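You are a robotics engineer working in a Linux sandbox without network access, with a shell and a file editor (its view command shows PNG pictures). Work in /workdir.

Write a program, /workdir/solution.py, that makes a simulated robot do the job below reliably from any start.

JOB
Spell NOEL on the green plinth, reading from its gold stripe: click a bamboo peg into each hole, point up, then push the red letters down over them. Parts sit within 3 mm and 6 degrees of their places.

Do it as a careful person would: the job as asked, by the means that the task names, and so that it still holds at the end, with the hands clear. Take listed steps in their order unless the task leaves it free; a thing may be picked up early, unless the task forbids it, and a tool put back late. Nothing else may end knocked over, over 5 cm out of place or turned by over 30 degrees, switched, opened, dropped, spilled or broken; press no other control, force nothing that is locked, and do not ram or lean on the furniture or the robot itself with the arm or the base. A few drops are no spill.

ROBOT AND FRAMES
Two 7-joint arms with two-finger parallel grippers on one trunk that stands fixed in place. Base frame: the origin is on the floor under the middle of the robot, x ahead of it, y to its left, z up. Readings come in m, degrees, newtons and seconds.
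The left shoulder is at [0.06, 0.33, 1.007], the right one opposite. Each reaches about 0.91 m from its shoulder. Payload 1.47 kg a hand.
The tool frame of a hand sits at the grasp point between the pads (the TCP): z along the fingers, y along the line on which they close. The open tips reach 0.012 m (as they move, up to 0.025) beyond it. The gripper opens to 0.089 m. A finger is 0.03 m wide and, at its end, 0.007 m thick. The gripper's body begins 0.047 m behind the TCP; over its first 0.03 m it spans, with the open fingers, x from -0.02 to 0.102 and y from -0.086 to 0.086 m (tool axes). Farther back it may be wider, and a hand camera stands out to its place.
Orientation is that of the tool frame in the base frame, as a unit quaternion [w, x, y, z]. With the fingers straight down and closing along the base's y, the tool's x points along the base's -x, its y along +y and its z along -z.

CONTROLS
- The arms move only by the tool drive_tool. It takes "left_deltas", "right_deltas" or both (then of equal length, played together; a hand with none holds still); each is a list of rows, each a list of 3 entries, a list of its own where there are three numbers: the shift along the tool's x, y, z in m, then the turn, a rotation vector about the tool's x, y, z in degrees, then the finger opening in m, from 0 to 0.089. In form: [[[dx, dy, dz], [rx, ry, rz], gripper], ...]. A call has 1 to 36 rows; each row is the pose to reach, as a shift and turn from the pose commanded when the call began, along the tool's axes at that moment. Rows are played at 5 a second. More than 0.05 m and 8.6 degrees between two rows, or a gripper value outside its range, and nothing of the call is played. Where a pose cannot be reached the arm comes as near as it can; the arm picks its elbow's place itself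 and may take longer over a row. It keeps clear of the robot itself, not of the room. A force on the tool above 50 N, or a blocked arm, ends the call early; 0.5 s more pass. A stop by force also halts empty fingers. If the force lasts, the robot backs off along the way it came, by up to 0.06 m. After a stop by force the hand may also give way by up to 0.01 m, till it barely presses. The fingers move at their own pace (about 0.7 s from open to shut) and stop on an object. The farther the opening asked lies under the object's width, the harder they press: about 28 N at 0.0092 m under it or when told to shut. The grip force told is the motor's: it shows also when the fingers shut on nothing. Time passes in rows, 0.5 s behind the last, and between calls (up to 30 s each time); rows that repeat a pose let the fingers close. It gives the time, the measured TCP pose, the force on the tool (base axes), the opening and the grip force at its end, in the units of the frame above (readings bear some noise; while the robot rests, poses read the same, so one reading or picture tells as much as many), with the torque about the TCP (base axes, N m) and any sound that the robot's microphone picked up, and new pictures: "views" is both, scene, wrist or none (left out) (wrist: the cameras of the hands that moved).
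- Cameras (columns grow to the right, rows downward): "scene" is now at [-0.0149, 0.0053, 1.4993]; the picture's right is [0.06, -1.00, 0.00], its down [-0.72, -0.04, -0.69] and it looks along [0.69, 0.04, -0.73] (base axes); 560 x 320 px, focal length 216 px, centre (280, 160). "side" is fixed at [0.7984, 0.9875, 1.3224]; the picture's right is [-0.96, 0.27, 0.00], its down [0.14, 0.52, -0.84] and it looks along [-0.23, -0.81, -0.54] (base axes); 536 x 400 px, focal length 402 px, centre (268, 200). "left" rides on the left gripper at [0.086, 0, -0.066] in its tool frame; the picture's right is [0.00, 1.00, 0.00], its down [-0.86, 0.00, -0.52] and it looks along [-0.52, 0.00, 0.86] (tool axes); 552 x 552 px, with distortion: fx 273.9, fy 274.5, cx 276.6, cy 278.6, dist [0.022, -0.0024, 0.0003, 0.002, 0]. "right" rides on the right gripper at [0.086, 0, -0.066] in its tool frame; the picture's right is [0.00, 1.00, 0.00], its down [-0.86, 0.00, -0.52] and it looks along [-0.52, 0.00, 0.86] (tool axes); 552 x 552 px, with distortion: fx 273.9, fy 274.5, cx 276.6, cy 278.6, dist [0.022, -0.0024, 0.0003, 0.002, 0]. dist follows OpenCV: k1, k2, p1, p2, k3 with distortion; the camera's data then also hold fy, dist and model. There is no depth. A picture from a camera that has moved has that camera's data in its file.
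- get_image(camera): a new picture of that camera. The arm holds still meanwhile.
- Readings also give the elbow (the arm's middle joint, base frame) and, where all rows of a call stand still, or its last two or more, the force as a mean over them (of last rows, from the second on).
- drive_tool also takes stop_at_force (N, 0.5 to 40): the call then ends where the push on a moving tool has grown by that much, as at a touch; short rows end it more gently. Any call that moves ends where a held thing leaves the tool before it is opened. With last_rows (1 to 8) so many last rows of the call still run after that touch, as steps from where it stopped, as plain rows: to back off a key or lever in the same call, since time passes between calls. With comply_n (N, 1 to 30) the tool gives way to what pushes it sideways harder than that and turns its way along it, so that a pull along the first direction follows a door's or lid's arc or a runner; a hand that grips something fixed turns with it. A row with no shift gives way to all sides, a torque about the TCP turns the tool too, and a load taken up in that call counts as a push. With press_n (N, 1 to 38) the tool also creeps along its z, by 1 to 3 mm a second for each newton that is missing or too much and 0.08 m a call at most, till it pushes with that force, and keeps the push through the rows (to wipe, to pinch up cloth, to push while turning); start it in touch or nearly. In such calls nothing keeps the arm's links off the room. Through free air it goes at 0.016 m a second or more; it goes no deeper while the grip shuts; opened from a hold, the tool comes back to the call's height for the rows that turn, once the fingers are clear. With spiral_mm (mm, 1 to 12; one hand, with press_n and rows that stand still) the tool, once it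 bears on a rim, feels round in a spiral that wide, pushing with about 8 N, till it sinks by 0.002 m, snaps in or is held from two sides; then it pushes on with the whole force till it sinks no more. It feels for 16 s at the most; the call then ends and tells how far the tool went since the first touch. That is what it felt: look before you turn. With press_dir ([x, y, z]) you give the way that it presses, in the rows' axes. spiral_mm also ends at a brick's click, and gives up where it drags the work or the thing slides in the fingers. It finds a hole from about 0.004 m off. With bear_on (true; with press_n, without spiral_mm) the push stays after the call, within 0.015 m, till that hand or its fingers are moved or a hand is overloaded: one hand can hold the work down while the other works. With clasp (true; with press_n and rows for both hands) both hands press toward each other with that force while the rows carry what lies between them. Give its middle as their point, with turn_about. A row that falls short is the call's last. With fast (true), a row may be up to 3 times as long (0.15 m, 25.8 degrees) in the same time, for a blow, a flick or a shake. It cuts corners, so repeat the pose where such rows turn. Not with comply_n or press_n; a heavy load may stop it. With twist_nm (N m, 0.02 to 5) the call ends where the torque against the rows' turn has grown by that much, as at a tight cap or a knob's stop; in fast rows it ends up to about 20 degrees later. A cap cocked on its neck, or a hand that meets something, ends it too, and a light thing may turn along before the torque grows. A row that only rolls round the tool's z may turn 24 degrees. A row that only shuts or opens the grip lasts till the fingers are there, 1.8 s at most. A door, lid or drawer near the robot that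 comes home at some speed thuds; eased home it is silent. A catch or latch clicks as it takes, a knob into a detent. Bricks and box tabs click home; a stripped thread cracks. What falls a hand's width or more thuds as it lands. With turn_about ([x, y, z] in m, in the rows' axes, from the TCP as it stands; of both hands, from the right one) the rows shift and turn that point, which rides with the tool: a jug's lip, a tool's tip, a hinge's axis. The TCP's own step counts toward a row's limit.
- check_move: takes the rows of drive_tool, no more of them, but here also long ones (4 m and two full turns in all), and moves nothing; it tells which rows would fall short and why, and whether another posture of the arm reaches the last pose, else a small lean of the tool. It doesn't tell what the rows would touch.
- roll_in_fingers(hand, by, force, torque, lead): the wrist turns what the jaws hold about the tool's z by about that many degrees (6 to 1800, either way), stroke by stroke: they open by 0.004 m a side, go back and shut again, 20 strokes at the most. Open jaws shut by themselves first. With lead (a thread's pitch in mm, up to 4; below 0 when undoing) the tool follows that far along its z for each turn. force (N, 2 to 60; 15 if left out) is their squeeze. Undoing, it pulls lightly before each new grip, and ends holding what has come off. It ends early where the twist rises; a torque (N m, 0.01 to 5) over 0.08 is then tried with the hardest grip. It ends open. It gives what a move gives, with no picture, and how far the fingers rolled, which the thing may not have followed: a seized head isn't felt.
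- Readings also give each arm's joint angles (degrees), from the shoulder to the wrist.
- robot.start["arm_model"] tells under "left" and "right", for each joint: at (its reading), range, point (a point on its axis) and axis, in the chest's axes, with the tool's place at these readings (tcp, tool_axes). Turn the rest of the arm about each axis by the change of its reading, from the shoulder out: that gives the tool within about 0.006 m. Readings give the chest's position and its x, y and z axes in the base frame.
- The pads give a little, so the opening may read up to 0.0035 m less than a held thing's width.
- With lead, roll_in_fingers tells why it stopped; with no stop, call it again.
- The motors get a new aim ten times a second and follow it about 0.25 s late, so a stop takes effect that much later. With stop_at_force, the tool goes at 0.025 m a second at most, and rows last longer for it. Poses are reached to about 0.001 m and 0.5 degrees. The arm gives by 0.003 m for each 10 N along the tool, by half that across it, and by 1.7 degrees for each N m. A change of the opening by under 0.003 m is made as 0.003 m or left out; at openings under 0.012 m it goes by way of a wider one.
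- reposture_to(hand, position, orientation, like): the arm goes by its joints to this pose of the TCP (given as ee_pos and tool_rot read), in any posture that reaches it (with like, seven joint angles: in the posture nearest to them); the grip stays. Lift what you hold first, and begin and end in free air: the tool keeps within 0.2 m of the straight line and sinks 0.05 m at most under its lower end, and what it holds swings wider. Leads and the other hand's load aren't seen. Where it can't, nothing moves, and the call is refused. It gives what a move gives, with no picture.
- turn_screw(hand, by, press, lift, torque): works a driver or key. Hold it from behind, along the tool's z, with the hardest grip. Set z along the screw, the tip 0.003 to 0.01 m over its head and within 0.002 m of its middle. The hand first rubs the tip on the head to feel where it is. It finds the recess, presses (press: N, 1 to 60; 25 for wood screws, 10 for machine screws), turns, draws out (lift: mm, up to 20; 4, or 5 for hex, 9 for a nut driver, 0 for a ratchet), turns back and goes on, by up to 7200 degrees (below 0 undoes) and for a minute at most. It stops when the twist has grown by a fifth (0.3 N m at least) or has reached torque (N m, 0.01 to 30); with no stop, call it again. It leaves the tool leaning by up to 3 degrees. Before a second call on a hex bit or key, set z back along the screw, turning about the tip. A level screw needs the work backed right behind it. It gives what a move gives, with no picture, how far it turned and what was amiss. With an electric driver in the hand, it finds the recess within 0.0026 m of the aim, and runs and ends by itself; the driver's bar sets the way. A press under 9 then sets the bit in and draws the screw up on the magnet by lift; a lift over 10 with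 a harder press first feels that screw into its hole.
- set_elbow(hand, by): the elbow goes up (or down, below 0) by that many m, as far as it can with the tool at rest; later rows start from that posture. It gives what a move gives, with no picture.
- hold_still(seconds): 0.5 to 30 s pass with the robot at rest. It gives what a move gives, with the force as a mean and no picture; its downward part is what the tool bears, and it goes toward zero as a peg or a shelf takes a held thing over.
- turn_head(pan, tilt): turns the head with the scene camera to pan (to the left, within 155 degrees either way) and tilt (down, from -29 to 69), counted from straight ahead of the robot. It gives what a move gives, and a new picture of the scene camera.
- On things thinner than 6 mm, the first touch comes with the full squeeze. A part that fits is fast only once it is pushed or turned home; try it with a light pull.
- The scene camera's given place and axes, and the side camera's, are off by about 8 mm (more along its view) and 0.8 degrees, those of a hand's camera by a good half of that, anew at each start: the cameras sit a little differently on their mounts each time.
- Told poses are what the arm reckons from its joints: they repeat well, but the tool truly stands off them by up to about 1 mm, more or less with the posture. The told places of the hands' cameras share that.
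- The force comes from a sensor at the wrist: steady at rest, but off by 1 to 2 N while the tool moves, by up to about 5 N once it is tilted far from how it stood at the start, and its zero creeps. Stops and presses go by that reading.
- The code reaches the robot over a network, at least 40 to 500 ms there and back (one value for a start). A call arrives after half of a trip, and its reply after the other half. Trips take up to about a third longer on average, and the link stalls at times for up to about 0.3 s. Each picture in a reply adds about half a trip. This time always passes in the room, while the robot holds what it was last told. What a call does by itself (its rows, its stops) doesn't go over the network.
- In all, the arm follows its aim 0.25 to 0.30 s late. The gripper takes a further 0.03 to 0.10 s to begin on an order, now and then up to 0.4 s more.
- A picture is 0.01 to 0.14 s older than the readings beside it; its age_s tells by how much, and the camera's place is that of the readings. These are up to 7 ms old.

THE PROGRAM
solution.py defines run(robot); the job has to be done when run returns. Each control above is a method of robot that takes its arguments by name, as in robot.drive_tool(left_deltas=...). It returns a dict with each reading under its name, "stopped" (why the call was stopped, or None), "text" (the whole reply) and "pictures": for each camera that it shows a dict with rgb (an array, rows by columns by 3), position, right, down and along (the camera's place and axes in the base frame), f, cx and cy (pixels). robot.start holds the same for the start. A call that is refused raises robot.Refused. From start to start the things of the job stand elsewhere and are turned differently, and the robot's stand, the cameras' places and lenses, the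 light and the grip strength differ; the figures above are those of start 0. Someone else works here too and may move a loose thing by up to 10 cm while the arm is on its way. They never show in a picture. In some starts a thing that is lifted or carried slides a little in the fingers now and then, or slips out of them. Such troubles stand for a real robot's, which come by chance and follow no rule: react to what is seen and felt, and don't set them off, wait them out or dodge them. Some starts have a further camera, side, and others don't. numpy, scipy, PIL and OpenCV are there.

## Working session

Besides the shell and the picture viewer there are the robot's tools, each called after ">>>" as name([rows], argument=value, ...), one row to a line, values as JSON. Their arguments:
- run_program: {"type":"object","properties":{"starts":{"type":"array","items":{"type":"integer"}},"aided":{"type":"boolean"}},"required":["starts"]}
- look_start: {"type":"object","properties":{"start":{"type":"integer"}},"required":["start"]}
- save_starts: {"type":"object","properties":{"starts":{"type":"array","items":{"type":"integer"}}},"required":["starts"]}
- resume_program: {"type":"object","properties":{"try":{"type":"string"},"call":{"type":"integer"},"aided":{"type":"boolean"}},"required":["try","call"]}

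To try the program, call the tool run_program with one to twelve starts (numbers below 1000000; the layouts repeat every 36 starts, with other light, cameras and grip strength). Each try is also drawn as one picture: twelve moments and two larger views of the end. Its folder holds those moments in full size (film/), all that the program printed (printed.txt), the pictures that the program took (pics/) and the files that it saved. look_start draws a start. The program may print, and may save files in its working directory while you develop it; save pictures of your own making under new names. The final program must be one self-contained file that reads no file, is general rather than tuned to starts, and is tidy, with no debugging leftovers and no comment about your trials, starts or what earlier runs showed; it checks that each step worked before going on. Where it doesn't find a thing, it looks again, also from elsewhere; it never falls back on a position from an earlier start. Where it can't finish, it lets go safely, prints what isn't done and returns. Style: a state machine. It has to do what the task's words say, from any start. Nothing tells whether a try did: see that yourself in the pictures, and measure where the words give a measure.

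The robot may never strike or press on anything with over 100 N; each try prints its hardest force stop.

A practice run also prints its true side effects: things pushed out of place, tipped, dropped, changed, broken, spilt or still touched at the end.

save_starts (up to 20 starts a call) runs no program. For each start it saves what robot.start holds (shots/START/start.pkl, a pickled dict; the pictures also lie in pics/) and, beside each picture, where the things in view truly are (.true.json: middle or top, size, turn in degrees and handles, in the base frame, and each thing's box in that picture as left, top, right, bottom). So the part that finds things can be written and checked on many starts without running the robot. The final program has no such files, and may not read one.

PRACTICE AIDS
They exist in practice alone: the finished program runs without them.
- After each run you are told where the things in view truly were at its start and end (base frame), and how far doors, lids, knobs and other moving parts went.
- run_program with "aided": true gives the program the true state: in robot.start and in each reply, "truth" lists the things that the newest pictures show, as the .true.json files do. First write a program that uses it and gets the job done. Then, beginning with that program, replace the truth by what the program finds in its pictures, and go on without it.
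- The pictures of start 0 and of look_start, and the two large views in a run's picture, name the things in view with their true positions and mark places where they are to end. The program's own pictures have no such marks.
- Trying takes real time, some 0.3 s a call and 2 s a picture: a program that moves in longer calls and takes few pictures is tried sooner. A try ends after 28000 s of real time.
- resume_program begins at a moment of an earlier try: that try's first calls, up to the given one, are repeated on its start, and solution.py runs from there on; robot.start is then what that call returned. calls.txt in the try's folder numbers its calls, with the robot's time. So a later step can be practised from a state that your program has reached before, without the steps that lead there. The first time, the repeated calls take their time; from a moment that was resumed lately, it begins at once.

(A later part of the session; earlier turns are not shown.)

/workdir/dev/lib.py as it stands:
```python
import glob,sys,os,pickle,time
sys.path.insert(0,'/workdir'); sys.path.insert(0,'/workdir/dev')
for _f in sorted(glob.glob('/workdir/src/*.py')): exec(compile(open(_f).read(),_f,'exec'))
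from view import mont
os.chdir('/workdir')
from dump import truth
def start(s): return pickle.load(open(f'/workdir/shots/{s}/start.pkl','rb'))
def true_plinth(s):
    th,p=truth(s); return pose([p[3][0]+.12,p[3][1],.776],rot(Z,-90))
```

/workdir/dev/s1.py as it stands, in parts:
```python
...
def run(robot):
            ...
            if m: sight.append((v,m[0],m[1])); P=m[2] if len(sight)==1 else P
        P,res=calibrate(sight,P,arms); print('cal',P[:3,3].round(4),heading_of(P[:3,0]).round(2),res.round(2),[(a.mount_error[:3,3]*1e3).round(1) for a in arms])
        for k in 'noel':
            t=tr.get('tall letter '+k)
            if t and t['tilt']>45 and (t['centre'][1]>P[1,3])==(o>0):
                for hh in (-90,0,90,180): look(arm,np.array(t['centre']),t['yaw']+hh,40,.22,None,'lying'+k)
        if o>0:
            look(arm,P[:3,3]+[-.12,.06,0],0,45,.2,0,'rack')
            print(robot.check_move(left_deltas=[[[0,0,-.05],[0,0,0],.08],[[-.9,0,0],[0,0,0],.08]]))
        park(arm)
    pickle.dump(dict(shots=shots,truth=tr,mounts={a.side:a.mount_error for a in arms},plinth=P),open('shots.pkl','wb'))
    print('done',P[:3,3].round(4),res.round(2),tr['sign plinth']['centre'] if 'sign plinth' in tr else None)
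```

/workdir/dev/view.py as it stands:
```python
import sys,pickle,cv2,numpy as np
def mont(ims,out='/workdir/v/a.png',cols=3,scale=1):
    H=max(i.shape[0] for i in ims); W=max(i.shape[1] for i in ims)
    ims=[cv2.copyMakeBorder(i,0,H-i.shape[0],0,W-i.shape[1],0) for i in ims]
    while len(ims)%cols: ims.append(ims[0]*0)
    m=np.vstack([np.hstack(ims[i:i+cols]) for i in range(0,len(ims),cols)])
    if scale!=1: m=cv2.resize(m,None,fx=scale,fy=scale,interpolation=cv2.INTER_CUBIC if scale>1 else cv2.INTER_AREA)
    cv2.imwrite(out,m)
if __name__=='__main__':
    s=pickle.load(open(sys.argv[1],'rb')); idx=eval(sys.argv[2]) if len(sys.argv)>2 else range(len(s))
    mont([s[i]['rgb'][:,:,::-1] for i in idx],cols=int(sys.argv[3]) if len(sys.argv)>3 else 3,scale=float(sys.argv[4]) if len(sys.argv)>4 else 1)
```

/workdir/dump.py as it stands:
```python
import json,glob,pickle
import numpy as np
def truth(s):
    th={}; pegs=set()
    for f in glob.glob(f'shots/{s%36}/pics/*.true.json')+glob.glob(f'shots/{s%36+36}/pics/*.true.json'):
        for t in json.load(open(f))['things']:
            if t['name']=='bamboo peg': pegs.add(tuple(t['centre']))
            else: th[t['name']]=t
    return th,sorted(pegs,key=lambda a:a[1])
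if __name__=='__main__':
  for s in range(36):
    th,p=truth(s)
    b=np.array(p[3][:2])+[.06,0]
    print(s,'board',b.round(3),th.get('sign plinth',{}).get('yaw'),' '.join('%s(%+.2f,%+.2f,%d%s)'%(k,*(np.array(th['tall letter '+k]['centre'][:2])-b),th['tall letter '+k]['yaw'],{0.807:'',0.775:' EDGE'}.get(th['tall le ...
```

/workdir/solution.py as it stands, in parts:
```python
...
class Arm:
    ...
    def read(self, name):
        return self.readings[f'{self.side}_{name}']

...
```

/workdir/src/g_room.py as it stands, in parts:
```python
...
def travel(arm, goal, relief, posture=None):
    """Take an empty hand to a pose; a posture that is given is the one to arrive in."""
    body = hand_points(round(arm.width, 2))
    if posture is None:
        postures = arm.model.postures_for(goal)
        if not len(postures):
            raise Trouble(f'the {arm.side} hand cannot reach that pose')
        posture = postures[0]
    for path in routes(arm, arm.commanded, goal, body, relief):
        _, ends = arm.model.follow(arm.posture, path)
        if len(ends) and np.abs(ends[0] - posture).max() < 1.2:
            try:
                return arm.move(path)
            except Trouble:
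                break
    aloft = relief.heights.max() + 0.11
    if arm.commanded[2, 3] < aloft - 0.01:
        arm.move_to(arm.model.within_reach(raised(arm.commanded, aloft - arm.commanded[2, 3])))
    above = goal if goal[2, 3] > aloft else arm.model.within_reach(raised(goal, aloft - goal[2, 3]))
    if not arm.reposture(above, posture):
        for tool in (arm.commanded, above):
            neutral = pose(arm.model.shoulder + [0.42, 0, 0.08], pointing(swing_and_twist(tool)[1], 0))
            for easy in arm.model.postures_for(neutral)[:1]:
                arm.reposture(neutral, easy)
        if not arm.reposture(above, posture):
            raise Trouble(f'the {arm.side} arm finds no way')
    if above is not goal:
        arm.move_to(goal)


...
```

>>> run_program(starts=[0], aided=true)

```text
start 0: the program ran to its end; ended at 158 s after 60 calls; force stops 0; side effects: none; picture: runs/012_start0/film.png
truly, at the start (base frame, m): tall letter n middle [0.651, -0.025, 0.807], turned 6.0 degrees; tall letter o middle [0.586, 0.346, 0.807], turned 178.0 degrees; tall letter e middle [0.642, -0.332, 0.775], turned -15.0 degrees; tall letter l middle [0.658, 0.57, 0.755], turned -164.0 degrees; bamboo peg middle [0.625, 0.25, 0.771], turned -90.0 degrees; bamboo peg middle [0.625, 0.21, 0.771], turned -90.0 degrees; bamboo peg middle [0.625, 0.17, 0.771], turned -90.0 degrees; bamboo peg middle [0.625, 0.13, 0.771], turned -90.0 degrees; bamboo peg middle [0.625, 0.09, 0.771], turned -90.0 degrees; bamboo peg middle [0.625, 0.05, 0.771], turned -90.0 degrees; bamboo peg middle [0.625, 0.01, 0.771], turned -90.0 degrees; sign kit board middle [0.685, 0.13, 0.752], turned -90.0 degrees
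truly, at the end (base frame, m): tall letter n middle [0.651, -0.025, 0.807], turned 6.0 degrees; tall letter o middle [0.586, 0.346, 0.807], turned 178.0 degrees; tall letter e middle [0.642, -0.332, 0.775], turned -15.0 degrees; tall letter l middle [0.658, 0.57, 0.755], turned -164.0 degrees; bamboo peg middle [0.625, 0.25, 0.771], turned -90.0 degrees; bamboo peg middle [0.625, 0.21, 0.771], turned -90.0 degrees; bamboo peg middle [0.625, 0.17, 0.771], turned -90.0 degrees; bamboo peg middle [0.625, 0.13, 0.771], turned -90.0 degrees; bamboo peg middle [0.625, 0.09, 0.771], turned -90.0 degrees; bamboo peg middle [0.625, 0.05, 0.771], turned -90.0 degrees; bamboo peg middle [0.625, 0.01, 0.771], turned -90.0 degrees
truly, parts that move: second pink pin box lid turns from 0 (shut) to 95 (open) degrees: -0 at the start, -0 to -0 on the way, -0 at the end
 0.752], 'size': [0.74, 0.24, 0.024], 'yaw': -90.0, 'tilt': 0, 'foot_top_z': [0.74, 0.764]}, {'name': 'sign plinth', 'centre': [0.745, 0.13, 0.764], 'size': [0.35, 0.06, 0.024], 'yaw': -90.0, 'tilt': 0, 'foot_top_z': [0.752, 0.776]}, {'name': 'foam letter b', 'centre': [0.933, 0.106, 0.761], 'size': [0.076, 0.049, 0.043], 'yaw': 171.0, 'tilt': 0, 'foot_top_z': [0.74, 0.783]}, {'name': 'ballpoint pen', 'centre': [0.923, 0.037, 0.744], 'size': [0.008, 0.009, 0.145], 'yaw': -180.0, 'tilt': 90, 'foot_top_z': [0.74, 0.748]}, {'name': 'set square', 'centre': [0.936, 0.241, 0.741], 'size': [0.162, 0.162, 0.002], 'yaw': -178.0, 'tilt': 0, 'foot_top_z': [0.74, 0.742]}], 'pictures': {}}
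park left t 92.7 cpu 0.01 0.03 [-26. -33. -11. 121.  31.  83. 101.] [-43.4, -32.1, 0.1, 120.6, 38.0, 87.9, 95.0]
cal right t 95.9 cpu 0.01 0.01 [ 14.  37.  14.  70.  17.  58. 117.] [-1.2, 41.8, 37.5, 70.3, -1.8, 57.0, 126.6]
   holes (7, array([0.7463, 0.131 , 0.7721]), np.float64(-90.4))
cal right t 98.8 cpu 0.01 0.01 [ 42.  50.   3.  55. -19.  61. 115.] [33.0, 52.1, 21.1, 53.8, -35.3, 64.3, 120.4]
   holes (6, array([0.747 , 0.1295, 0.7716]), np.float64(-90.2))
cal right t 102.5 cpu 0.01 0.01 [ 39.  25.   6.  99. -45.  32.  74.] [21.3, 27.6, 27.3, 97.9, -57.4, 38.1, 80.0]
   holes (7, array([0.7476, 0.1308, 0.7718]), np.float64(-90.1))
cal right t 105.2 cpu 0.01 0.01 [ 69.  43.   3.  76. -67.  78. 124.] [59.8, 44.4, 17.2, 75.1, -74.8, 83.6, 125.9]
   holes (5, array([0.7493, 0.1295, 0.7735]), np.float64(-90.2))
side right t 108.8 cpu 0.01 0.01 [ 24.   9.  21. 122. -71.  56.  42.] [27.9, 8.9, 16.1, 121.9, -69.8, 55.6, 41.6]
   holes None
side right t 120.1 cpu 0.01 0.05 [ -6.   3.  -8. 130.  72.  49. 167.] [49.6, 6.1, -64.9, 129.4, 75.8, 53.5, 165.5]
   holes None
cal [0.7447 0.1299 0.7752] -89.95 0.16 [array([-7.7,  0.2,  0.9]), array([ 0.2,  2.5, -3.4])]
lyinge right t 132.7 cpu 0.01 0.04 [ 16.  43.   0.  67. -28.  89. -53.] [32.7, 45.6, -27.0, 68.0, -10.6, 84.8, -62.2]
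lyinge right t 137.1 cpu 0.01 0.01 [  -4.    1.    4.  138.  -43.   12. -126.] [25.2, 1.3, -25.4, 138.1, -41.6, 11.4, -126.4]
lyinge right t 148.0 cpu 0.01 0.03 [-15.  23.  -3. 100.  39.  64.  67.] [14.3, 28.8, -39.3, 98.5, 53.4, 73.8, 59.8]
lyinge right t 152.5 cpu 0.01 0.01 [-1. 38. -2. 69.  4. 86. 12.] [17.0, 41.6, -30.2, 68.2, 20.9, 88.2, 3.1]
park right t 157.9 cpu 0.01 0.02 [ 18. -47.  -1. 135.  17.  58. 150.] [24.6, -47.2, -5.1, 135.4, 10.9, 56.5, 155.4]
done [0.7447 0.1299 0.7752] 0.16 [0.745, 0.13, 0.764]
```

```bash
cd /workdir; cut -c1-420 runs/012_start0/printed.txt | head -60; cat runs/012_start0/calls.txt | cut -c1-200 | head -70 | tail -25
cat > dev/show.py <<'E'
from lib import *
d=pickle.load(open(glob.glob(f'runs/{sys.argv[1]}*/shots.pkl')[0],'rb')); S=d['shots']
idx=eval(sys.argv[2]) if len(sys.argv)>2 else range(len(S))
ims=[]
for i in idx:
    im=S[i]['pic']['rgb'][:,:,::-1].copy(); cv2.putText(im,f"{i} {S[i]['tag']}",(5,545),0,.9,(255,255,255),2); ims.append(im)
mont(ims,cols=int(sys.argv[3]) if len(sys.argv)>3 else 6,scale=float(sys.argv[4]) if len(sys.argv)>4 else .55)
E
cd dev; python3 show.py 012
```

```text
park right t 12.5 cpu 0.02 0.04 [ 18. -47.  -1. 135.  17.  58. 151.] [-18.6, -50.4, 18.3, 132.2, 42.4, 70.8, 130.1]
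cal left t 24.7 cpu 0.01 0.03 [ -6.  14.   8. 104.  28.  51. 105.] [22.4, 14.7, -23.0, 102.7, 37.1, 55.0, 100.2]
   holes (7, array([0.7511, 0.1343, 0.7758]), np.float64(-90.2))
cal left t 27.3 cpu 0.01 0.01 [ 25.  29.   4.  88. -25.  55. 138.] [48.7, 31.5, -26.4, 89.1, -6.5, 51.7, 127.0]
   holes (6, array([0.7517, 0.1312, 0.7786]), np.float64(-90.2))
cal left t 31.4 cpu 0.01 0.01 [ 18.   5.   8. 126. -51.  27.  83.] [50.8, 5.3, -25.1, 126.2, -46.6, 24.9, 79.4]
   holes (7, array([0.7462, 0.122 , 0.7762]), np.float64(-90.3))
cal left t 34.1 cpu 0.01 0.01 [ 51.  25.  10. 103. -67.  80. 136.] [75.0, 25.8, -18.6, 104.3, -57.7, 72.0, 132.4]
   holes (6, array([0.7489, 0.1236, 0.7774]), np.float64(-90.4))
side left t 38.4 cpu 0.01 0.02 [ -1. -11.   4. 145. -93.  24.  39.] [48.8, -15.3, -42.5, 145.4, -97.2, 34.4, 37.4]
   holes None
side left t 45.0 cpu 0.01 0.04 [-22.  28. -27.  96.  65.  82. 160.] [-22.0, 28.2, -27.2, 96.6, 64.7, 82.3, 159.9]
   holes (4, array([0.7392, 0.1316, 0.7685]), np.float64(-90.2))
cal [0.7439 0.1302 0.7758] -90.06 0.08 [array([-8.3,  0.5,  0.3]), array([0., 0., 0.])]
lyingl left t 57.3 cpu 0.01 0.03 [  7.  44. -16.  68. -22.  77. -72.] [0.3, 43.3, -4.2, 67.2, -29.9, 79.4, -68.8]
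lyingl left t 61.6 cpu 0.01 0.01 [-16.  31.  -7.  87.   5.  61.  -9.] [-14.6, 30.7, -9.7, 87.3, 5.9, 60.4, -9.5]
lyingl left t 64.8 cpu 0.01 0.01 [-45.  42.  -7.  68.  42.  85.   6.] [-44.3, 41.6, -7.8, 68.3, 42.9, 85.1, 5.9]
lyingl left t 70.5 cpu 0.01 0.02 [ -7.   5. -14. 135.  25.   9. 152.] [0.3, 4.8, -21.2, 134.4, 27.3, 9.3, 150.0]
rack left t 80.1 cpu 0.01 0.02 [   7.   -1.   10.  136.  -22.   20. -145.] [13.8, -1.3, 2.3, 135.8, -21.6, 20.0, -145.0]
{'stopped': None, 'text': 'left hand would fall short: row 2 (row 2: the arm is stretched; short by 0.595 m and 0.0 degrees; no clear posture reaches the last pose from here)', 'left hand would fall short': 'row 2 (row 2: the arm is stretched; short by 0.595 m and 0.0 degrees; no clear posture reaches the last pose from here)', 'truth': [{'name': 'tall letter n', 'centre': [0.651, -0.025, 0.807], 'size': [0.07, 0.03,
park left t 92.7 cpu 0.01 0.03 [-26. -33. -11. 121.  31.  83. 101.] [-43.4, -32.1, 0.1, 120.6, 38.0, 87.9, 95.0]
cal right t 95.9 cpu 0.01 0.01 [ 14.  37.  14.  70.  17.  58. 117.] [-1.2, 41.8, 37.5, 70.3, -1.8, 57.0, 126.6]
   holes (7, array([0.7463, 0.131 , 0.7721]), np.float64(-90.4))
cal right t 98.8 cpu 0.01 0.01 [ 42.  50.   3.  55. -19.  61. 115.] [33.0, 52.1, 21.1, 53.8, -35.3, 64.3, 120.4]
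   holes (6, array([0.747 , 0.1295, 0.7716]), np.float64(-90.2))
cal right t 102.5 cpu 0.01 0.01 [ 39.  25.   6.  99. -45.  32.  74.] [21.3, 27.6, 27.3, 97.9, -57.4, 38.1, 80.0]
   holes (7, array([0.7476, 0.1308, 0.7718]), np.float64(-90.1))
cal right t 105.2 cpu 0.01 0.01 [ 69.  43.   3.  76. -67.  78. 124.] [59.8, 44.4, 17.2, 75.1, -74.8, 83.6, 125.9]
   holes (5, array([0.7493, 0.1295, 0.7735]), np.float64(-90.2))
side right t 108.8 cpu 0.01 0.01 [ 24.   9.  21. 122. -71.  56.  42.] [27.9, 8.9, 16.1, 121.9, -69.8, 55.6, 41.6]
   holes None
side right t 120.1 cpu 0.01 0.05 [ -6.   3.  -8. 130.  72.  49. 167.] [49.6, 6.1, -64.9, 129.4, 75.8, 53.5, 165.5]
   holes None
cal [0.7447 0.1299 0.7752] -89.95 0.16 [array([-7.7,  0.2,  0.9]), array([ 0.2,  2.5, -3.4])]
lyinge right t 132.7 cpu 0.01 0.04 [ 16.  43.   0.  67. -28.  89. -53.] [32.7, 45.6, -27.0, 68.0, -10.6, 84.8, -62.2]
lyinge right t 137.1 cpu 0.01 0.01 [  -4.    1.    4.  138.  -43.   12. -126.] [25.2, 1.3, -25.4, 138.1, -41.6, 11.4, -126.4]
lyinge right t 148.0 cpu 0.01 0.03 [-15.  23.  -3. 100.  39.  64.  67.] [14.3, 28.8, -39.3, 98.5, 53.4, 73.8, 59.8]
lyinge right t 152.5 cpu 0.01 0.01 [-1. 38. -2. 69.  4. 86. 12.] [17.0, 41.6, -30.2, 68.2, 20.9, 88.2, 3.1]
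park right t 157.9 cpu 0.01 0.02 [ 18. -47.  -1. 135.  17.  58. 150.] [24.6, -47.2, -5.1, 135.4, 10.9, 56.5, 155.4]
done [0.7447 0.1299 0.7752] 0.16 [0.745, 0.13, 0.764]
36 95.9 s drive_tool
37 96.0 s get_image
38 98.8 s drive_tool
39 98.9 s get_image
40 102.5 s drive_tool
41 102.6 s get_image
42 105.2 s drive_tool
43 105.2 s get_image
44 108.8 s drive_tool
45 108.9 s get_image
46 116.9 s drive_tool
47 120.1 s drive_tool
48 120.2 s get_image
49 128.2 s drive_tool
50 132.7 s drive_tool
51 132.8 s get_image
52 137.1 s drive_tool
53 137.2 s get_image
54 145.2 s drive_tool
55 148.0 s drive_tool
56 148.1 s get_image
57 152.5 s drive_tool
58 152.6 s get_image
59 157.9 s drive_tool
60 158.0 s get_image
```

View /workdir/v/a.png

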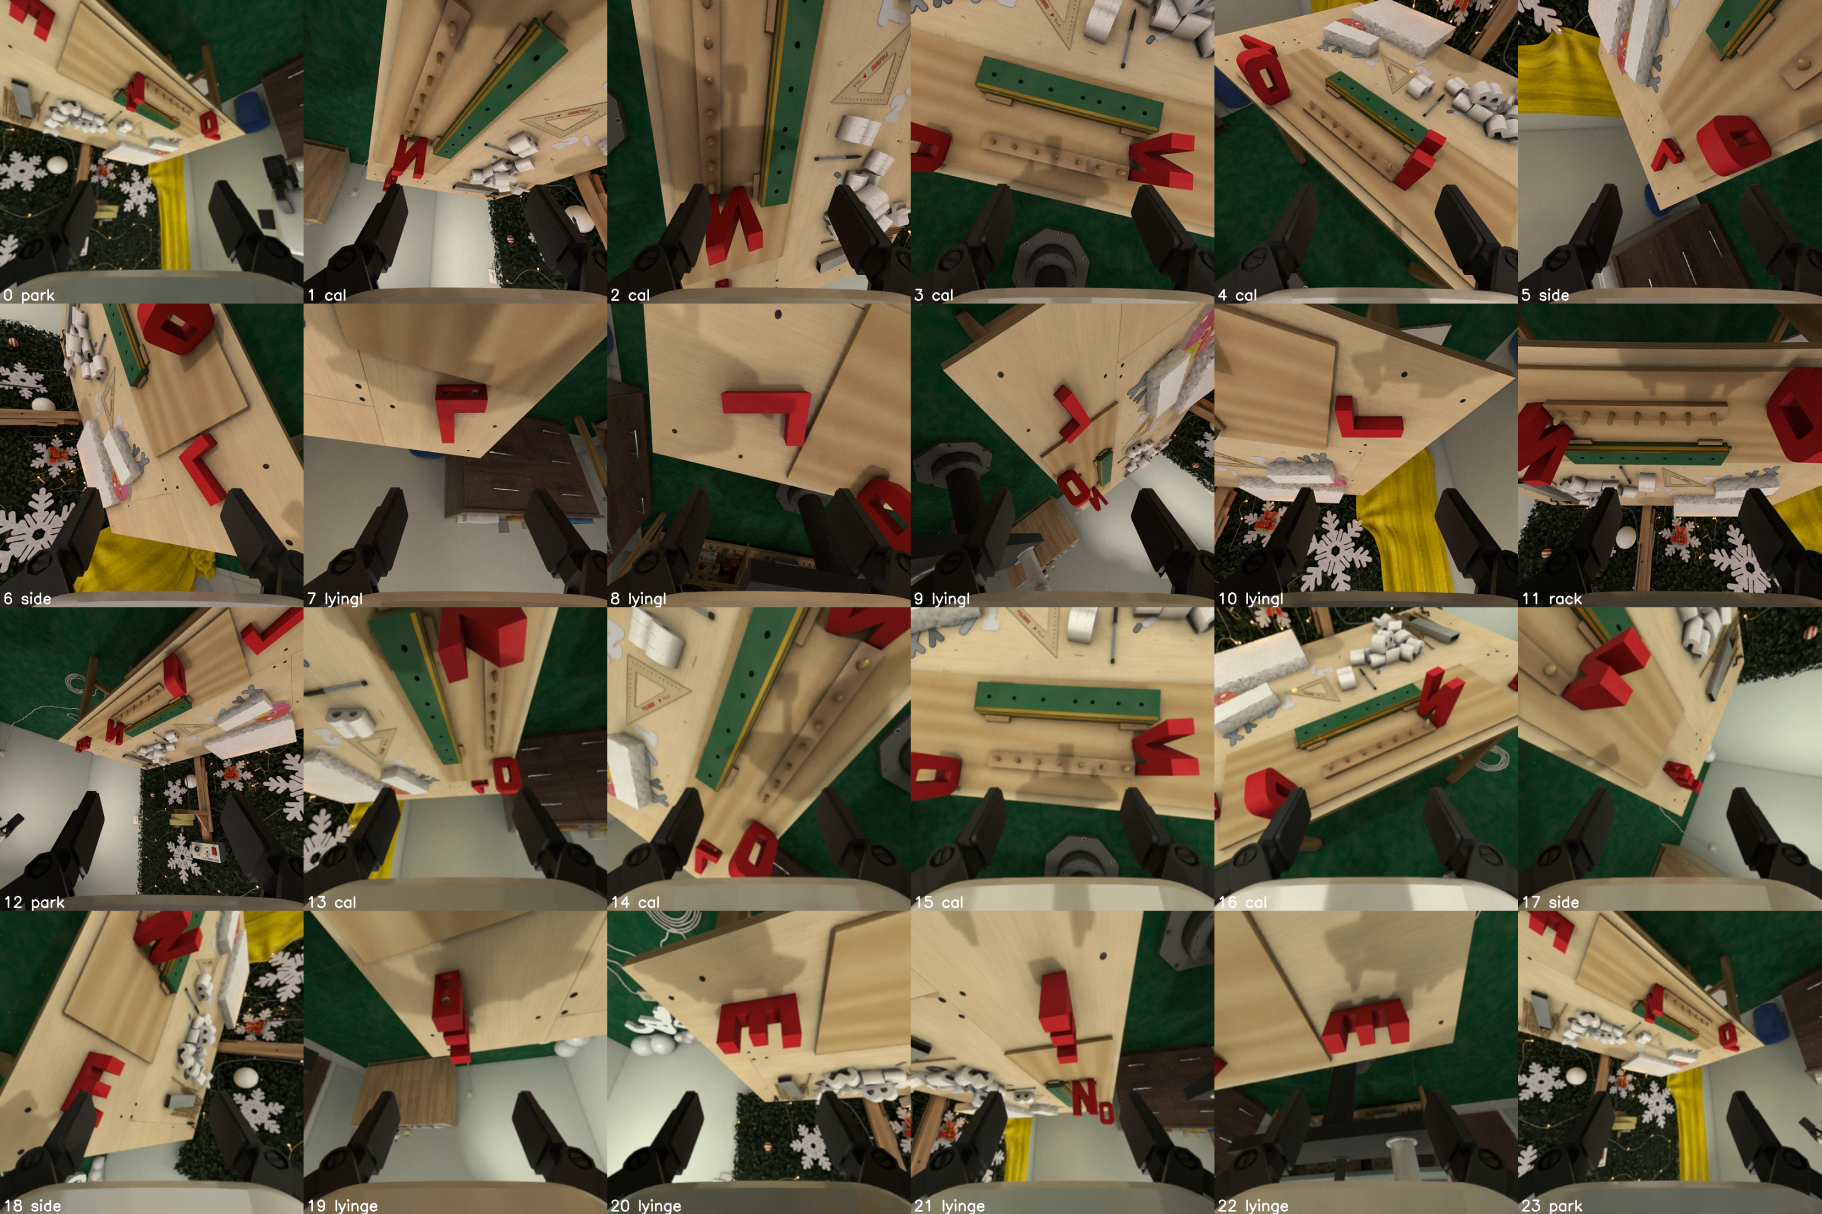

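```bash
cd /workdir && python3 - <<'E'
s=open('src/g_room.py').read()
s=s.replace("if len(ends) and np.abs(ends[0] - posture).max() < 1.2:","if len(ends) and np.abs(ends[0] - posture).max() < 1.2 and len(path) < 30:")
open('src/g_room.py','w').write(s)
s=open('dev/s1.py').read()
s=s.replace("            print(robot.check_move(left_deltas=[[[0,0,-.05],[0,0,0],.08],[[-.9,0,0],[0,0,0],.08]]))\n","            print(robot.check_move(left_deltas=[[[0,0,-.05],[0,0,0],.08]])['text'])\n")
s=s.replace("    print('done'","    print(' '*1500);print('done'")
open('dev/s1.py','w').write(s)
E
cat src/*.py dev/s1.py > solution.py
```

```text
(no output)
```

>>> run_program(starts=[46,49,58,61,68,57], aided=true)

```text
start 46: the program ran to its end; ended at 131 s after 72 calls; force stops 0; side effects: none; picture: runs/013_start46/film.png
truly, at the start (base frame, m): tall letter n middle [0.783, -0.035, 0.756], turned 92.0 degrees; tall letter o middle [0.764, 0.412, 0.756], turned -68.0 degrees; tall letter e middle [0.55, -0.058, 0.807], turned 60.0 degrees; tall letter l middle [0.536, 0.42, 0.807], turned -88.0 degrees; bamboo peg middle [0.525, 0.25, 0.771], turned -90.0 degrees; bamboo peg middle [0.525, 0.21, 0.771], turned -90.0 degrees; bamboo peg middle [0.525, 0.17, 0.771], turned -90.0 degrees; bamboo peg middle [0.525, 0.13, 0.771], turned -90.0 degrees; bamboo peg middle [0.525, 0.09, 0.771], turned -90.0 degrees; bamboo peg middle [0.525, 0.05, 0.771], turned -90.0 degrees; bamboo peg middle [0.525, 0.01, 0.771], turned -90.0 degrees; sign kit board middle [0.585, 0.13, 0.752], turned -90.0 degrees; sign plinth middle [0.645, 0.13, 0.764], turned -90.0 degrees
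truly, at the end (base frame, m): tall letter n middle [0.783, -0.035, 0.756], turned 92.0 degrees; tall letter o middle [0.764, 0.412, 0.756], turned -68.0 degrees; tall letter e middle [0.55, -0.058, 0.807], turned 60.0 degrees; tall letter l middle [0.536, 0.42, 0.807], turned -88.0 degrees; bamboo peg middle [0.525, 0.25, 0.771], turned -90.0 degrees; bamboo peg middle [0.525, 0.21, 0.771], turned -90.0 degrees; bamboo peg middle [0.525, 0.17, 0.771], turned -90.0 degrees; bamboo peg middle [0.525, 0.13, 0.771], turned -90.0 degrees; bamboo peg middle [0.525, 0.09, 0.771], turned -90.0 degrees; bamboo peg middle [0.525, 0.05, 0.771], turned -90.0 degrees; bamboo peg middle [0.525, 0.01, 0.771], turned -90.0 degrees
truly, parts that move: first yellow pin box lid turns from 0 (shut) to 95 (open) degrees: -0 at the start, -0 to -0 on the way, -0 at the end
3.  70. 124.] [38.9, 37.4, 42.2, 91.8, -77.7, 82.9, 128.0]
   holes (7, array([0.6427, 0.1291, 0.7795]), np.float64(-90.3))
side right t 94.6 cpu 0.01 0.01 [ 13.  -4.  41. 135. -62.  59.  45.] [8.7, -3.9, 44.6, 135.1, -61.7, 58.4, 45.2]
   holes None
side right t 100.8 cpu 0.01 0.05 [-21. -15.   2. 148.  71.  53. 164.] [-19.6, -15.2, 1.2, 148.2, 70.4, 52.3, 164.4]
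   holes None
cal [0.6446 0.1296 0.7753] -89.85 0.22 [array([ 2.9, -1.6, -0.5]), array([2.7, 0.2, 5.4])]
lyingn right t 110.5 cpu 0.01 0.02 [  27.   29.   -1.   98.  -30.   26. -131.] [26.7, 28.8, 0.0, 97.6, -30.9, 26.3, -130.5]
lyingn right t 118.8 cpu 0.01 0.04 [  0.  49.  14.  62.  24.  59. 101.] [-0.6, 48.9, 14.9, 62.3, 22.7, 59.2, 101.3]
lyingn right t 125.5 cpu 0.02 0.04 [ 47.  54.  -6.  50. -36.  74. -29.] [46.9, 53.8, -5.0, 50.1, -36.6, 74.4, -28.7]
park right t 131.2 cpu 0.01 0.04 [ 18. -52.  -2. 143.  21.  58. 142.] [15.2, -52.5, -0.6, 143.1, 23.0, 58.3, 140.0]
                                                                                                                                                                                                                                                                                                                                                                                                                                                                                                                                                                                                                                                                                                                                                                                                                                                                                                                                                                                                                                                                                                                                                                                                                                                                                                                                                                                                                                                                                                                                                            
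done [0.6446 0.1296 0.7753] 0.22 [0.645, 0.13, 0.764]

start 49: the program ran to its end; ended at 134 s after 68 calls; force stops 0; side effects: none; picture: runs/013_start49/film.png
truly, at the start (base frame, m): tall letter n middle [0.685, -0.255, 0.755], turned 179.0 degrees; tall letter o middle [0.472, 0.297, 0.807], turned -74.0 degrees; tall letter e middle [0.581, -0.274, 0.775], turned 165.0 degrees; tall letter l middle [0.548, 0.414, 0.807], turned -23.0 degrees; bamboo peg middle [0.525, 0.26, 0.771], turned -90.0 degrees; bamboo peg middle [0.525, 0.22, 0.771], turned -90.0 degrees; bamboo peg middle [0.525, 0.18, 0.771], turned -90.0 degrees; bamboo peg middle [0.525, 0.14, 0.771], turned -90.0 degrees; bamboo peg middle [0.525, 0.1, 0.771], turned -90.0 degrees; bamboo peg middle [0.525, 0.06, 0.771], turned -90.0 degrees; sign kit board middle [0.585, 0.18, 0.752], turned -90.0 degrees; sign plinth middle [0.645, 0.18, 0.764], turned -90.0 degrees
truly, at the end (base frame, m): tall letter n middle [0.685, -0.255, 0.755], turned 179.0 degrees; tall letter o middle [0.472, 0.297, 0.807], turned -74.0 degrees; tall letter e middle [0.581, -0.274, 0.775], turned 165.0 degrees; tall letter l middle [0.548, 0.414, 0.807], turned -23.0 degrees; bamboo peg middle [0.525, 0.3, 0.771], turned -90.0 degrees; bamboo peg middle [0.525, 0.26, 0.771], turned -90.0 degrees; bamboo peg middle [0.525, 0.22, 0.771], turned -90.0 degrees; bamboo peg middle [0.525, 0.18, 0.771], turned -90.0 degrees; bamboo peg middle [0.525, 0.14, 0.771], turned -90.0 degrees; bamboo peg middle [0.525, 0.1, 0.771], turned -90.0 degrees; bamboo peg middle [0.525, 0.06, 0.771], turned -90.0 degrees
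30.1, 75.3, 68.7]
lyingn right t 94.8 cpu 0.01 0.02 [ 5. 28.  3. 92. -2. 59.  9.] [-1.6, 27.8, 11.0, 92.0, -6.4, 58.6, 12.2]
lyingn right t 98.1 cpu 0.02 0.01 [ 38.  41.  -6.  70. -34.  83.  -7.] [28.4, 40.9, 9.7, 69.4, -43.4, 86.7, -3.4]
lyingn right t 103.8 cpu 0.01 0.02 [  -1.    2.    7.  137.  -28.    9. -146.] [-11.6, 2.2, 17.8, 137.1, -29.4, 9.2, -145.2]
lyinge right t 112.2 cpu 0.01 0.03 [ -8.  10.  -4. 119.  41.  57.  67.] [-18.9, 10.3, 6.7, 118.9, 39.4, 56.3, 68.6]
lyinge right t 116.7 cpu 0.01 0.01 [ 3. 40. -2. 67.  7. 95. 16.] [-4.8, 40.4, 10.7, 66.9, 0.5, 94.9, 19.8]
lyinge right t 121.3 cpu 0.02 0.02 [ 23.  34.  -0.  81. -25.  87. -46.] [9.4, 35.8, 19.2, 80.1, -34.9, 90.8, -40.2]
lyinge right t 125.8 cpu 0.01 0.01 [  10.   -8.   -1.  147.  -50.   17. -111.] [-11.8, -9.1, 20.5, 147.5, -43.4, 14.3, -115.7]
park right t 133.9 cpu 0.01 0.04 [ 26. -48.   1. 142.  18.  52. 151.] [23.4, -48.4, 1.9, 141.6, 19.7, 52.7, 149.7]
                                                                                                                                                                                                                                                                                                                                                                                                                                                                                                                                                                                                                                                                                                                                                                                                                                                                                                                                                                                                                                                                                                                                                                                                                                                                                                                                                                                                                                                                                                               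                                             
done [0.6442 0.1811 0.7766] 0.33 [0.645, 0.18, 0.764]

start 58: the program ran to its end; ended at 91 s after 50 calls; force stops 0; side effects: none; picture: runs/013_start58/film.png
truly, at the start (base frame, m): tall letter n middle [0.705, -0.118, 0.807], turned -150.0 degrees; tall letter o middle [0.836, 0.331, 0.756], turned 84.0 degrees; tall letter e middle [0.61, -0.202, 0.807], turned -99.0 degrees; tall letter l middle [0.537, 0.436, 0.807], turned -99.0 degrees; bamboo peg middle [0.575, 0.25, 0.771], turned -90.0 degrees; bamboo peg middle [0.575, 0.21, 0.771], turned -90.0 degrees; bamboo peg middle [0.575, 0.17, 0.771], turned -90.0 degrees; bamboo peg middle [0.575, 0.13, 0.771], turned -90.0 degrees; bamboo peg middle [0.575, 0.09, 0.771], turned -90.0 degrees; bamboo peg middle [0.575, 0.05, 0.771], turned -90.0 degrees; bamboo peg middle [0.575, 0.01, 0.771], turned -90.0 degrees; sign kit board middle [0.635, 0.13, 0.752], turned -90.0 degrees; sign plinth middle [0.695, 0.13, 0.764], turned -90.0 degrees
truly, at the end (base frame, m): tall letter n middle [0.705, -0.118, 0.807], turned -150.0 degrees; tall letter o middle [0.836, 0.331, 0.756], turned 84.0 degrees; tall letter e middle [0.61, -0.202, 0.807], turned -99.0 degrees; tall letter l middle [0.537, 0.436, 0.807], turned -99.0 degrees; bamboo peg middle [0.575, 0.25, 0.771], turned -90.0 degrees; bamboo peg middle [0.575, 0.21, 0.771], turned -90.0 degrees; bamboo peg middle [0.575, 0.17, 0.771], turned -90.0 degrees; bamboo peg middle [0.575, 0.13, 0.771], turned -90.0 degrees; bamboo peg middle [0.575, 0.09, 0.771], turned -90.0 degrees; bamboo peg middle [0.575, 0.05, 0.771], turned -90.0 degrees; bamboo peg middle [0.575,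 0.01, 0.771], turned -90.0 degrees
truly, parts that move: second pink pin box lid turns from 0 (shut) to 95 (open) degrees: -0 at the start, -0 to -0 on the way, -0 at the end
  66. 133.] [52.6, 48.4, -9.2, 57.8, -12.6, 64.2, 128.6]
   holes (6, array([0.7011, 0.1273, 0.7735]), np.float64(-90.0))
cal right t 73.7 cpu 0.01 0.02 [ 38.  18.  10. 108. -49.  31.  79.] [50.5, 18.2, -4.9, 109.1, -42.3, 28.2, 74.6]
   holes (7, array([0.6999, 0.1353, 0.7749]), np.float64(-90.1))
cal right t 76.3 cpu 0.01 0.01 [ 68.  37.  10.  85. -69.  81. 129.] [83.0, 37.0, -11.4, 86.3, -58.6, 72.8, 126.2]
   holes (7, array([0.7014, 0.1314, 0.7782]), np.float64(-90.0))
side right t 79.8 cpu 0.02 0.02 [ 18.   3.  30. 129. -68.  58.  44.] [62.9, 2.9, -15.4, 128.9, -65.7, 55.8, 43.2]
   holes None
side right t 85.9 cpu 0.02 0.05 [-15.  -6.  -1. 139.  72.  50. 165.] [-14.0, -5.5, -1.6, 138.7, 71.4, 50.0, 165.3]
   holes None
cal [0.6949 0.1294 0.7764] -90.14 0.29 [array([-1.4,  4.2,  8.5]), array([ 3.3,  4.8, -2.7])]
park right t 90.4 cpu 0.01 0.02 [ 18. -50.  -1. 139.  19.  58. 146.] [-2.9, -50.4, 10.2, 137.6, 34.4, 64.3, 133.6]
                                                                                                                                                                                                                                                                                                                                                                                                                                                                                                                                                                                                                                                                                                                                                                                                                                                                                                                                                                                                                                                                                                                                                                                                                                                                                                                             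                                                                                                                                                                                                                               
done [0.6949 0.1294 0.7764] 0.29 [0.695, 0.13, 0.764]

start 61: the program ran to its end; ended at 133 s after 71 calls; force stops 0; side effects: none; picture: runs/013_start61/film.png
truly, at the start (base frame, m): tall letter n middle [0.619, -0.145, 0.807], turned 4.0 degrees; tall letter o middle [0.52, 0.576, 0.775], turned -94.0 degrees; tall letter e middle [0.647, -0.312, 0.755], turned -14.0 degrees; tall letter l middle [0.558, 0.402, 0.807], turned 88.0 degrees; bamboo peg middle [0.525, 0.25, 0.771], turned -90.0 degrees; bamboo peg middle [0.525, 0.21, 0.771], turned -90.0 degrees; bamboo peg middle [0.525, 0.17, 0.771], turned -90.0 degrees; bamboo peg middle [0.525, 0.13, 0.771], turned -90.0 degrees; bamboo peg middle [0.525, 0.09, 0.771], turned -90.0 degrees; bamboo peg middle [0.525, 0.05, 0.771], turned -90.0 degrees; bamboo peg middle [0.525, 0.01, 0.771], turned -90.0 degrees; sign kit board middle [0.585, 0.13, 0.752], turned -90.0 degrees; sign plinth middle [0.645, 0.13, 0.764], turned -90.0 degrees
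truly, at the end (base frame, m): tall letter n middle [0.619, -0.145, 0.807], turned 4.0 degrees; tall letter o middle [0.52, 0.576, 0.775], turned -94.0 degrees; tall letter e middle [0.647, -0.312, 0.755], turned -14.0 degrees; tall letter l middle [0.558, 0.402, 0.807], turned 88.0 degrees; bamboo peg middle [0.525, 0.25, 0.771], turned -90.0 degrees; bamboo peg middle [0.525, 0.21, 0.771], turned -90.0 degrees; bamboo peg middle [0.525, 0.17, 0.771], turned -90.0 degrees; bamboo peg middle [0.525, 0.13, 0.771], turned -90.0 degrees; bamboo peg middle [0.525, 0.09, 0.771], turned -90.0 degrees; bamboo peg middle [0.525, 0.05, 0.771], turned -90.0 degrees; bamboo peg middle [0.525, 0.01, 0.771], turned -90.0 degrees
truly, parts that move: second pink pin box lid turns from 0 (shut) to 95 (open) degrees: -0 at the start, -0 to -0 on the way, -0 at the end; first pink pin box lid turns from 0 (shut) to 95 (open) degrees: -0 at the start, -0 to -0 on the way, -0 at the end
 -4.  41. 135. -62.  59.  45.] [9.3, -3.9, 44.0, 135.2, -61.9, 58.3, 45.5]
   holes None
side right t 102.3 cpu 0.01 0.05 [-21. -15.   2. 148.  71.  53. 164.] [-20.1, -15.0, 1.6, 147.9, 70.1, 52.6, 164.5]
   holes (5, array([0.6523, 0.1288, 0.7716]), np.float64(-89.5))
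cal [0.645  0.1294 0.7756] -90.05 0.13 [array([-0.8,  3.1,  4.7]), array([ 0.6, -3.7, -8.1])]
lyinge right t 110.5 cpu 0.01 0.04 [ 21.  52.  -0.  51. -26.  97. -54.] [23.3, 51.7, -5.3, 51.3, -22.9, 95.9, -55.3]
lyinge right t 115.0 cpu 0.02 0.02 [   6.   -4.   -2.  142.  -43.   14. -123.] [5.1, -4.4, -1.5, 142.3, -42.8, 14.0, -123.3]
lyinge right t 122.5 cpu 0.02 0.04 [-17.  24.  -3.  98.  38.  67.  67.] [-20.8, 23.4, 2.0, 98.7, 35.5, 65.7, 67.7]
lyinge right t 127.0 cpu 0.02 0.01 [ 0. 47. -2. 52.  4. 94. 13.] [-4.9, 47.2, 9.1, 51.5, -2.9, 94.5, 16.4]
park right t 132.4 cpu 0.01 0.02 [ 18. -52.  -2. 143.  21.  58. 142.] [-10.0, -53.9, 13.1, 140.8, 41.1, 68.9, 124.9]
                                                                                                                                                                                                                                                                                                                                                                                                                                                                                                                                                                                                                                                                                                                                                                                                                                                                                                                                                                                                                                                                                                                                                                                                                                                                                                                                                                                                                                                                                                                                                            
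done [0.645  0.1294 0.7756] 0.13 [0.645, 0.13, 0.764]

start 68: the program ran to its end; ended at 94 s after 50 calls; force stops 0; side effects: none; picture: runs/013_start68/film.png
truly, at the start (base frame, m): tall letter n middle [0.63, -0.103, 0.807], turned 95.0 degrees; tall letter o middle [0.629, 0.436, 0.755], turned -1.0 degrees; tall letter e middle [0.736, -0.38, 0.807], turned 57.0 degrees; tall letter l middle [0.545, 0.258, 0.807], turned 155.0 degrees; bamboo peg middle [0.575, 0.1, 0.771], turned -90.0 degrees; bamboo peg middle [0.575, 0.06, 0.771], turned -90.0 degrees; bamboo peg middle [0.575, 0.02, 0.771], turned -90.0 degrees; bamboo peg middle [0.575, -0.02, 0.771], turned -90.0 degrees; bamboo peg middle [0.575, -0.06, 0.771], turned -90.0 degrees; bamboo peg middle [0.575, -0.1, 0.771], turned -90.0 degrees; bamboo peg middle [0.575, -0.14, 0.771], turned -90.0 degrees; sign kit board middle [0.635, -0.02, 0.752], turned -90.0 degrees; sign plinth middle [0.695, -0.02, 0.764], turned -90.0 degrees
truly, at the end (base frame, m): tall letter n middle [0.63, -0.103, 0.807], turned 95.0 degrees; tall letter o middle [0.629, 0.436, 0.755], turned -1.0 degrees; tall letter e middle [0.736, -0.38, 0.807], turned 57.0 degrees; tall letter l middle [0.545, 0.258, 0.807], turned 155.0 degrees; bamboo peg middle [0.575, 0.1, 0.771], turned -90.0 degrees; bamboo peg middle [0.575, 0.06, 0.771], turned -90.0 degrees; bamboo peg middle [0.575, 0.02, 0.771], turned -90.0 degrees; bamboo peg middle [0.575, -0.02, 0.771], turned -90.0 degrees; bamboo peg middle [0.575, -0.06, 0.771], turned -90.0 degrees; bamboo peg middle [0.575, -0.1, 0.771], turned -90.0 degrees; bamboo peg middle [0.575, -0.14, 0.771], turned -90.0 degrees
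truly, parts that move: second pink pin box lid turns from 0 (shut) to 95 (open) degrees: -0 at the start, -0 to -0 on the way, -0 at the end; first pink pin box lid turns from 0 (shut) to 95 (open) degrees: -0 at the start, -0 to -0 on the way, -0 at the end; first yellow pin box lid turns from 0 (shut) to 95 (open) degrees: -0 at the start, -0 to -0 on the way, -0 at the end
 [36.5, 28.3, 2.2, 89.6, -24.5, 54.5, 138.3]
   holes (6, array([ 0.6974, -0.0228,  0.7771]), np.float64(-90.1))
cal right t 76.6 cpu 0.01 0.01 [ 15.   5.  22. 126. -53.  28.  85.] [31.2, 4.2, 5.6, 126.7, -51.4, 27.0, 83.6]
   holes (6, array([ 0.6979, -0.0182,  0.7771]), np.float64(-90.1))
cal right t 79.2 cpu 0.01 0.01 [ 62.  25.  10. 103. -66.  81. 137.] [58.1, 25.6, 14.5, 103.2, -67.8, 82.7, 137.5]
   holes (5, array([ 0.6973, -0.0199,  0.7789]), np.float64(-90.1))
side right t 83.0 cpu 0.01 0.01 [  3. -16.  22. 149. -74.  36.  38.] [31.3, -14.9, -3.8, 148.6, -79.4, 42.6, 40.7]
   holes None
side right t 89.7 cpu 0.01 0.06 [-13.   7. -25. 124.  62.  68. 159.] [-7.0, 7.6, -31.1, 123.6, 62.9, 68.7, 159.0]
   holes None
cal [ 0.694  -0.0206  0.7768] -90.03 0.23 [array([ 1.7, -6.9, 13.5]), array([3.9, 2.3, 0.3])]
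park right t 94.1 cpu 0.01 0.02 [ -9. -47.  -9. 134.  27.  74. 116.] [-2.4, -48.2, -12.4, 134.9, 23.4, 71.8, 119.5]
                                                                                                                                                                                                                                                                                                                                                                                                                                                                                                                                                                                                                                                                                                                                                                                                                                                                                                                                                                                                                                                                                                                                                                                                                                                                                                                                                                                                                                                                                                                                                            
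done [ 0.694  -0.0206  0.7768] 0.23 [0.695, -0.02, 0.764]

start 57: the program ran to its end; ended at 84 s after 40 calls; force stops 0; side effects: none; picture: runs/013_start57/film.png
truly, at the start (base frame, m): tall letter n middle [0.705, -0.284, 0.807], turned -98.0 degrees; tall letter o middle [0.641, 0.247, 0.807], turned 56.0 degrees; tall letter e middle [0.721, -0.096, 0.807], turned 89.0 degrees; tall letter l middle [0.712, 0.309, 0.807], turned -79.0 degrees; bamboo peg middle [0.675, 0.15, 0.771], turned -90.0 degrees; bamboo peg middle [0.675, 0.11, 0.771], turned -90.0 degrees; bamboo peg middle [0.675, 0.07, 0.771], turned -90.0 degrees; bamboo peg middle [0.675, 0.03, 0.771], turned -90.0 degrees; bamboo peg middle [0.675, -0.01, 0.771], turned -90.0 degrees; bamboo peg middle [0.675, -0.05, 0.771], turned -90.0 degrees; bamboo peg middle [0.675, -0.09, 0.771], turned -90.0 degrees
truly, at the end (base frame, m): tall letter n middle [0.705, -0.284, 0.807], turned -98.0 degrees; tall letter o middle [0.641, 0.247, 0.807], turned 56.0 degrees; tall letter e middle [0.721, -0.096, 0.807], turned 89.0 degrees; tall letter l middle [0.712, 0.309, 0.807], turned -79.0 degrees; bamboo peg middle [0.675, 0.15, 0.771], turned -90.0 degrees; bamboo peg middle [0.675, 0.11, 0.771], turned -90.0 degrees; bamboo peg middle [0.675, 0.07, 0.771], turned -90.0 degrees; bamboo peg middle [0.675, 0.03, 0.771], turned -90.0 degrees; bamboo peg middle [0.675, -0.01, 0.771], turned -90.0 degrees; bamboo peg middle [0.675, -0.05, 0.771], turned -90.0 degrees; bamboo peg middle [0.675, -0.09, 0.771], turned -90.0 degrees
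18.  58. 115.] [38.4, 46.8, -5.6, 61.1, -12.5, 57.2, 112.4]
   holes (6, array([0.7916, 0.0291, 0.7716]), np.float64(-90.6))
cal right t 63.9 cpu 0.01 0.01 [ 34.  23.   1. 102. -43.  30.  73.] [39.0, 23.0, -4.0, 102.3, -39.7, 29.4, 71.1]
   holes (7, array([0.7948, 0.0238, 0.771 ]), np.float64(-90.6))
cal right t 67.2 cpu 0.01 0.01 [ 61.  41.   3.  79. -67.  77. 126.] [71.5, 41.0, -12.8, 80.5, -57.9, 71.3, 123.3]
   holes (6, array([0.7938, 0.0232, 0.7707]), np.float64(-91.2))
side right t 71.5 cpu 0.02 0.02 [ 20.   6.   7. 127. -77.  42.  38.] [46.8, 5.9, -20.3, 126.7, -74.9, 40.0, 37.1]
   holes None
side right t 78.7 cpu 0.01 0.05 [ -8.  18. -19. 111.  69.  63. 166.] [-5.3, 17.7, -21.8, 111.1, 69.3, 63.0, 166.0]
   holes None
cal [0.7946 0.029  0.7764] -89.99 0.24 [array([5.3, 5.3, 8.2]), array([-1.3,  1.9, -3.7])]
park right t 83.5 cpu 0.01 0.01 [  1. -45.  -5. 129.  23.  68. 134.] [-0.7, -45.0, -4.1, 129.3, 23.8, 67.8, 133.4]
                                                                                                                                                                                                                                                                                                                                                                                                                                                                                                                                                                                                                                                                                                                                                                                                                                                                                                                                                                                                                                                                                                                                                                                                                                                                                                                                                                                                                                                                                                               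                                             
done [0.7946 0.029  0.7764] 0.24 [0.795, 0.03, 0.764]
```

```bash
cd /workdir; ls runs; grep -h -E "trouble|^cal \[|check|would|every" runs/01[3-8]*/printed.txt | cut -c1-200
```

```text
003_start2
004_start2
005_start2
006_start2
007_start2
008_start2
009_start2
010_start2
011_start2
012_start0
013_start46
013_start49
013_start57
013_start58
013_start61
013_start68
cal [0.6434 0.1302 0.7764] -89.95 0.11 [array([ 2.2, -1.2, -1.4]), array([0., 0., 0.])]
every row is in reach
trouble the right arm finds no way
cal [0.6446 0.1296 0.7753] -89.85 0.22 [array([ 2.9, -1.6, -0.5]), array([2.7, 0.2, 5.4])]
cal [0.6454 0.1809 0.7763] -89.96 0.06 [array([-0.2, -0.3, -0.4]), array([0., 0., 0.])]
every row is in reach
trouble the right arm finds no way
cal [0.6442 0.1811 0.7766] -89.74 0.33 [array([-1.3, -0.5, -0.8]), array([-0.8,  3.6,  2.3])]
cal [0.7942 0.0291 0.7762] -90.05 0.12 [array([4.6, 5.3, 8.3]), array([0., 0., 0.])]
every row is in reach
cal [0.7946 0.029  0.7764] -89.99 0.24 [array([5.3, 5.3, 8.2]), array([-1.3,  1.9, -3.7])]
cal [0.6958 0.1291 0.776 ] -89.97 0.13 [array([-0.7,  4.1,  9.1]), array([0., 0., 0.])]
every row is in reach
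cal [0.6949 0.1294 0.7764] -90.14 0.29 [array([-1.4,  4.2,  8.5]), array([ 3.3,  4.8, -2.7])]
cal [0.6443 0.1296 0.7762] -90.14 0.07 [array([-1.2,  3.4,  4.1]), array([0., 0., 0.])]
every row is in reach
trouble the right arm finds no way
cal [0.645  0.1294 0.7756] -90.05 0.13 [array([-0.8,  3.1,  4.7]), array([ 0.6, -3.7, -8.1])]
cal [ 0.694  -0.0211  0.7759] -89.98 0.16 [array([ 0.8, -6.4, 14.5]), array([0., 0., 0.])]
every row is in reach
cal [ 0.694  -0.0206  0.7768] -90.03 0.23 [array([ 1.7, -6.9, 13.5]), array([3.9, 2.3, 0.3])]
```

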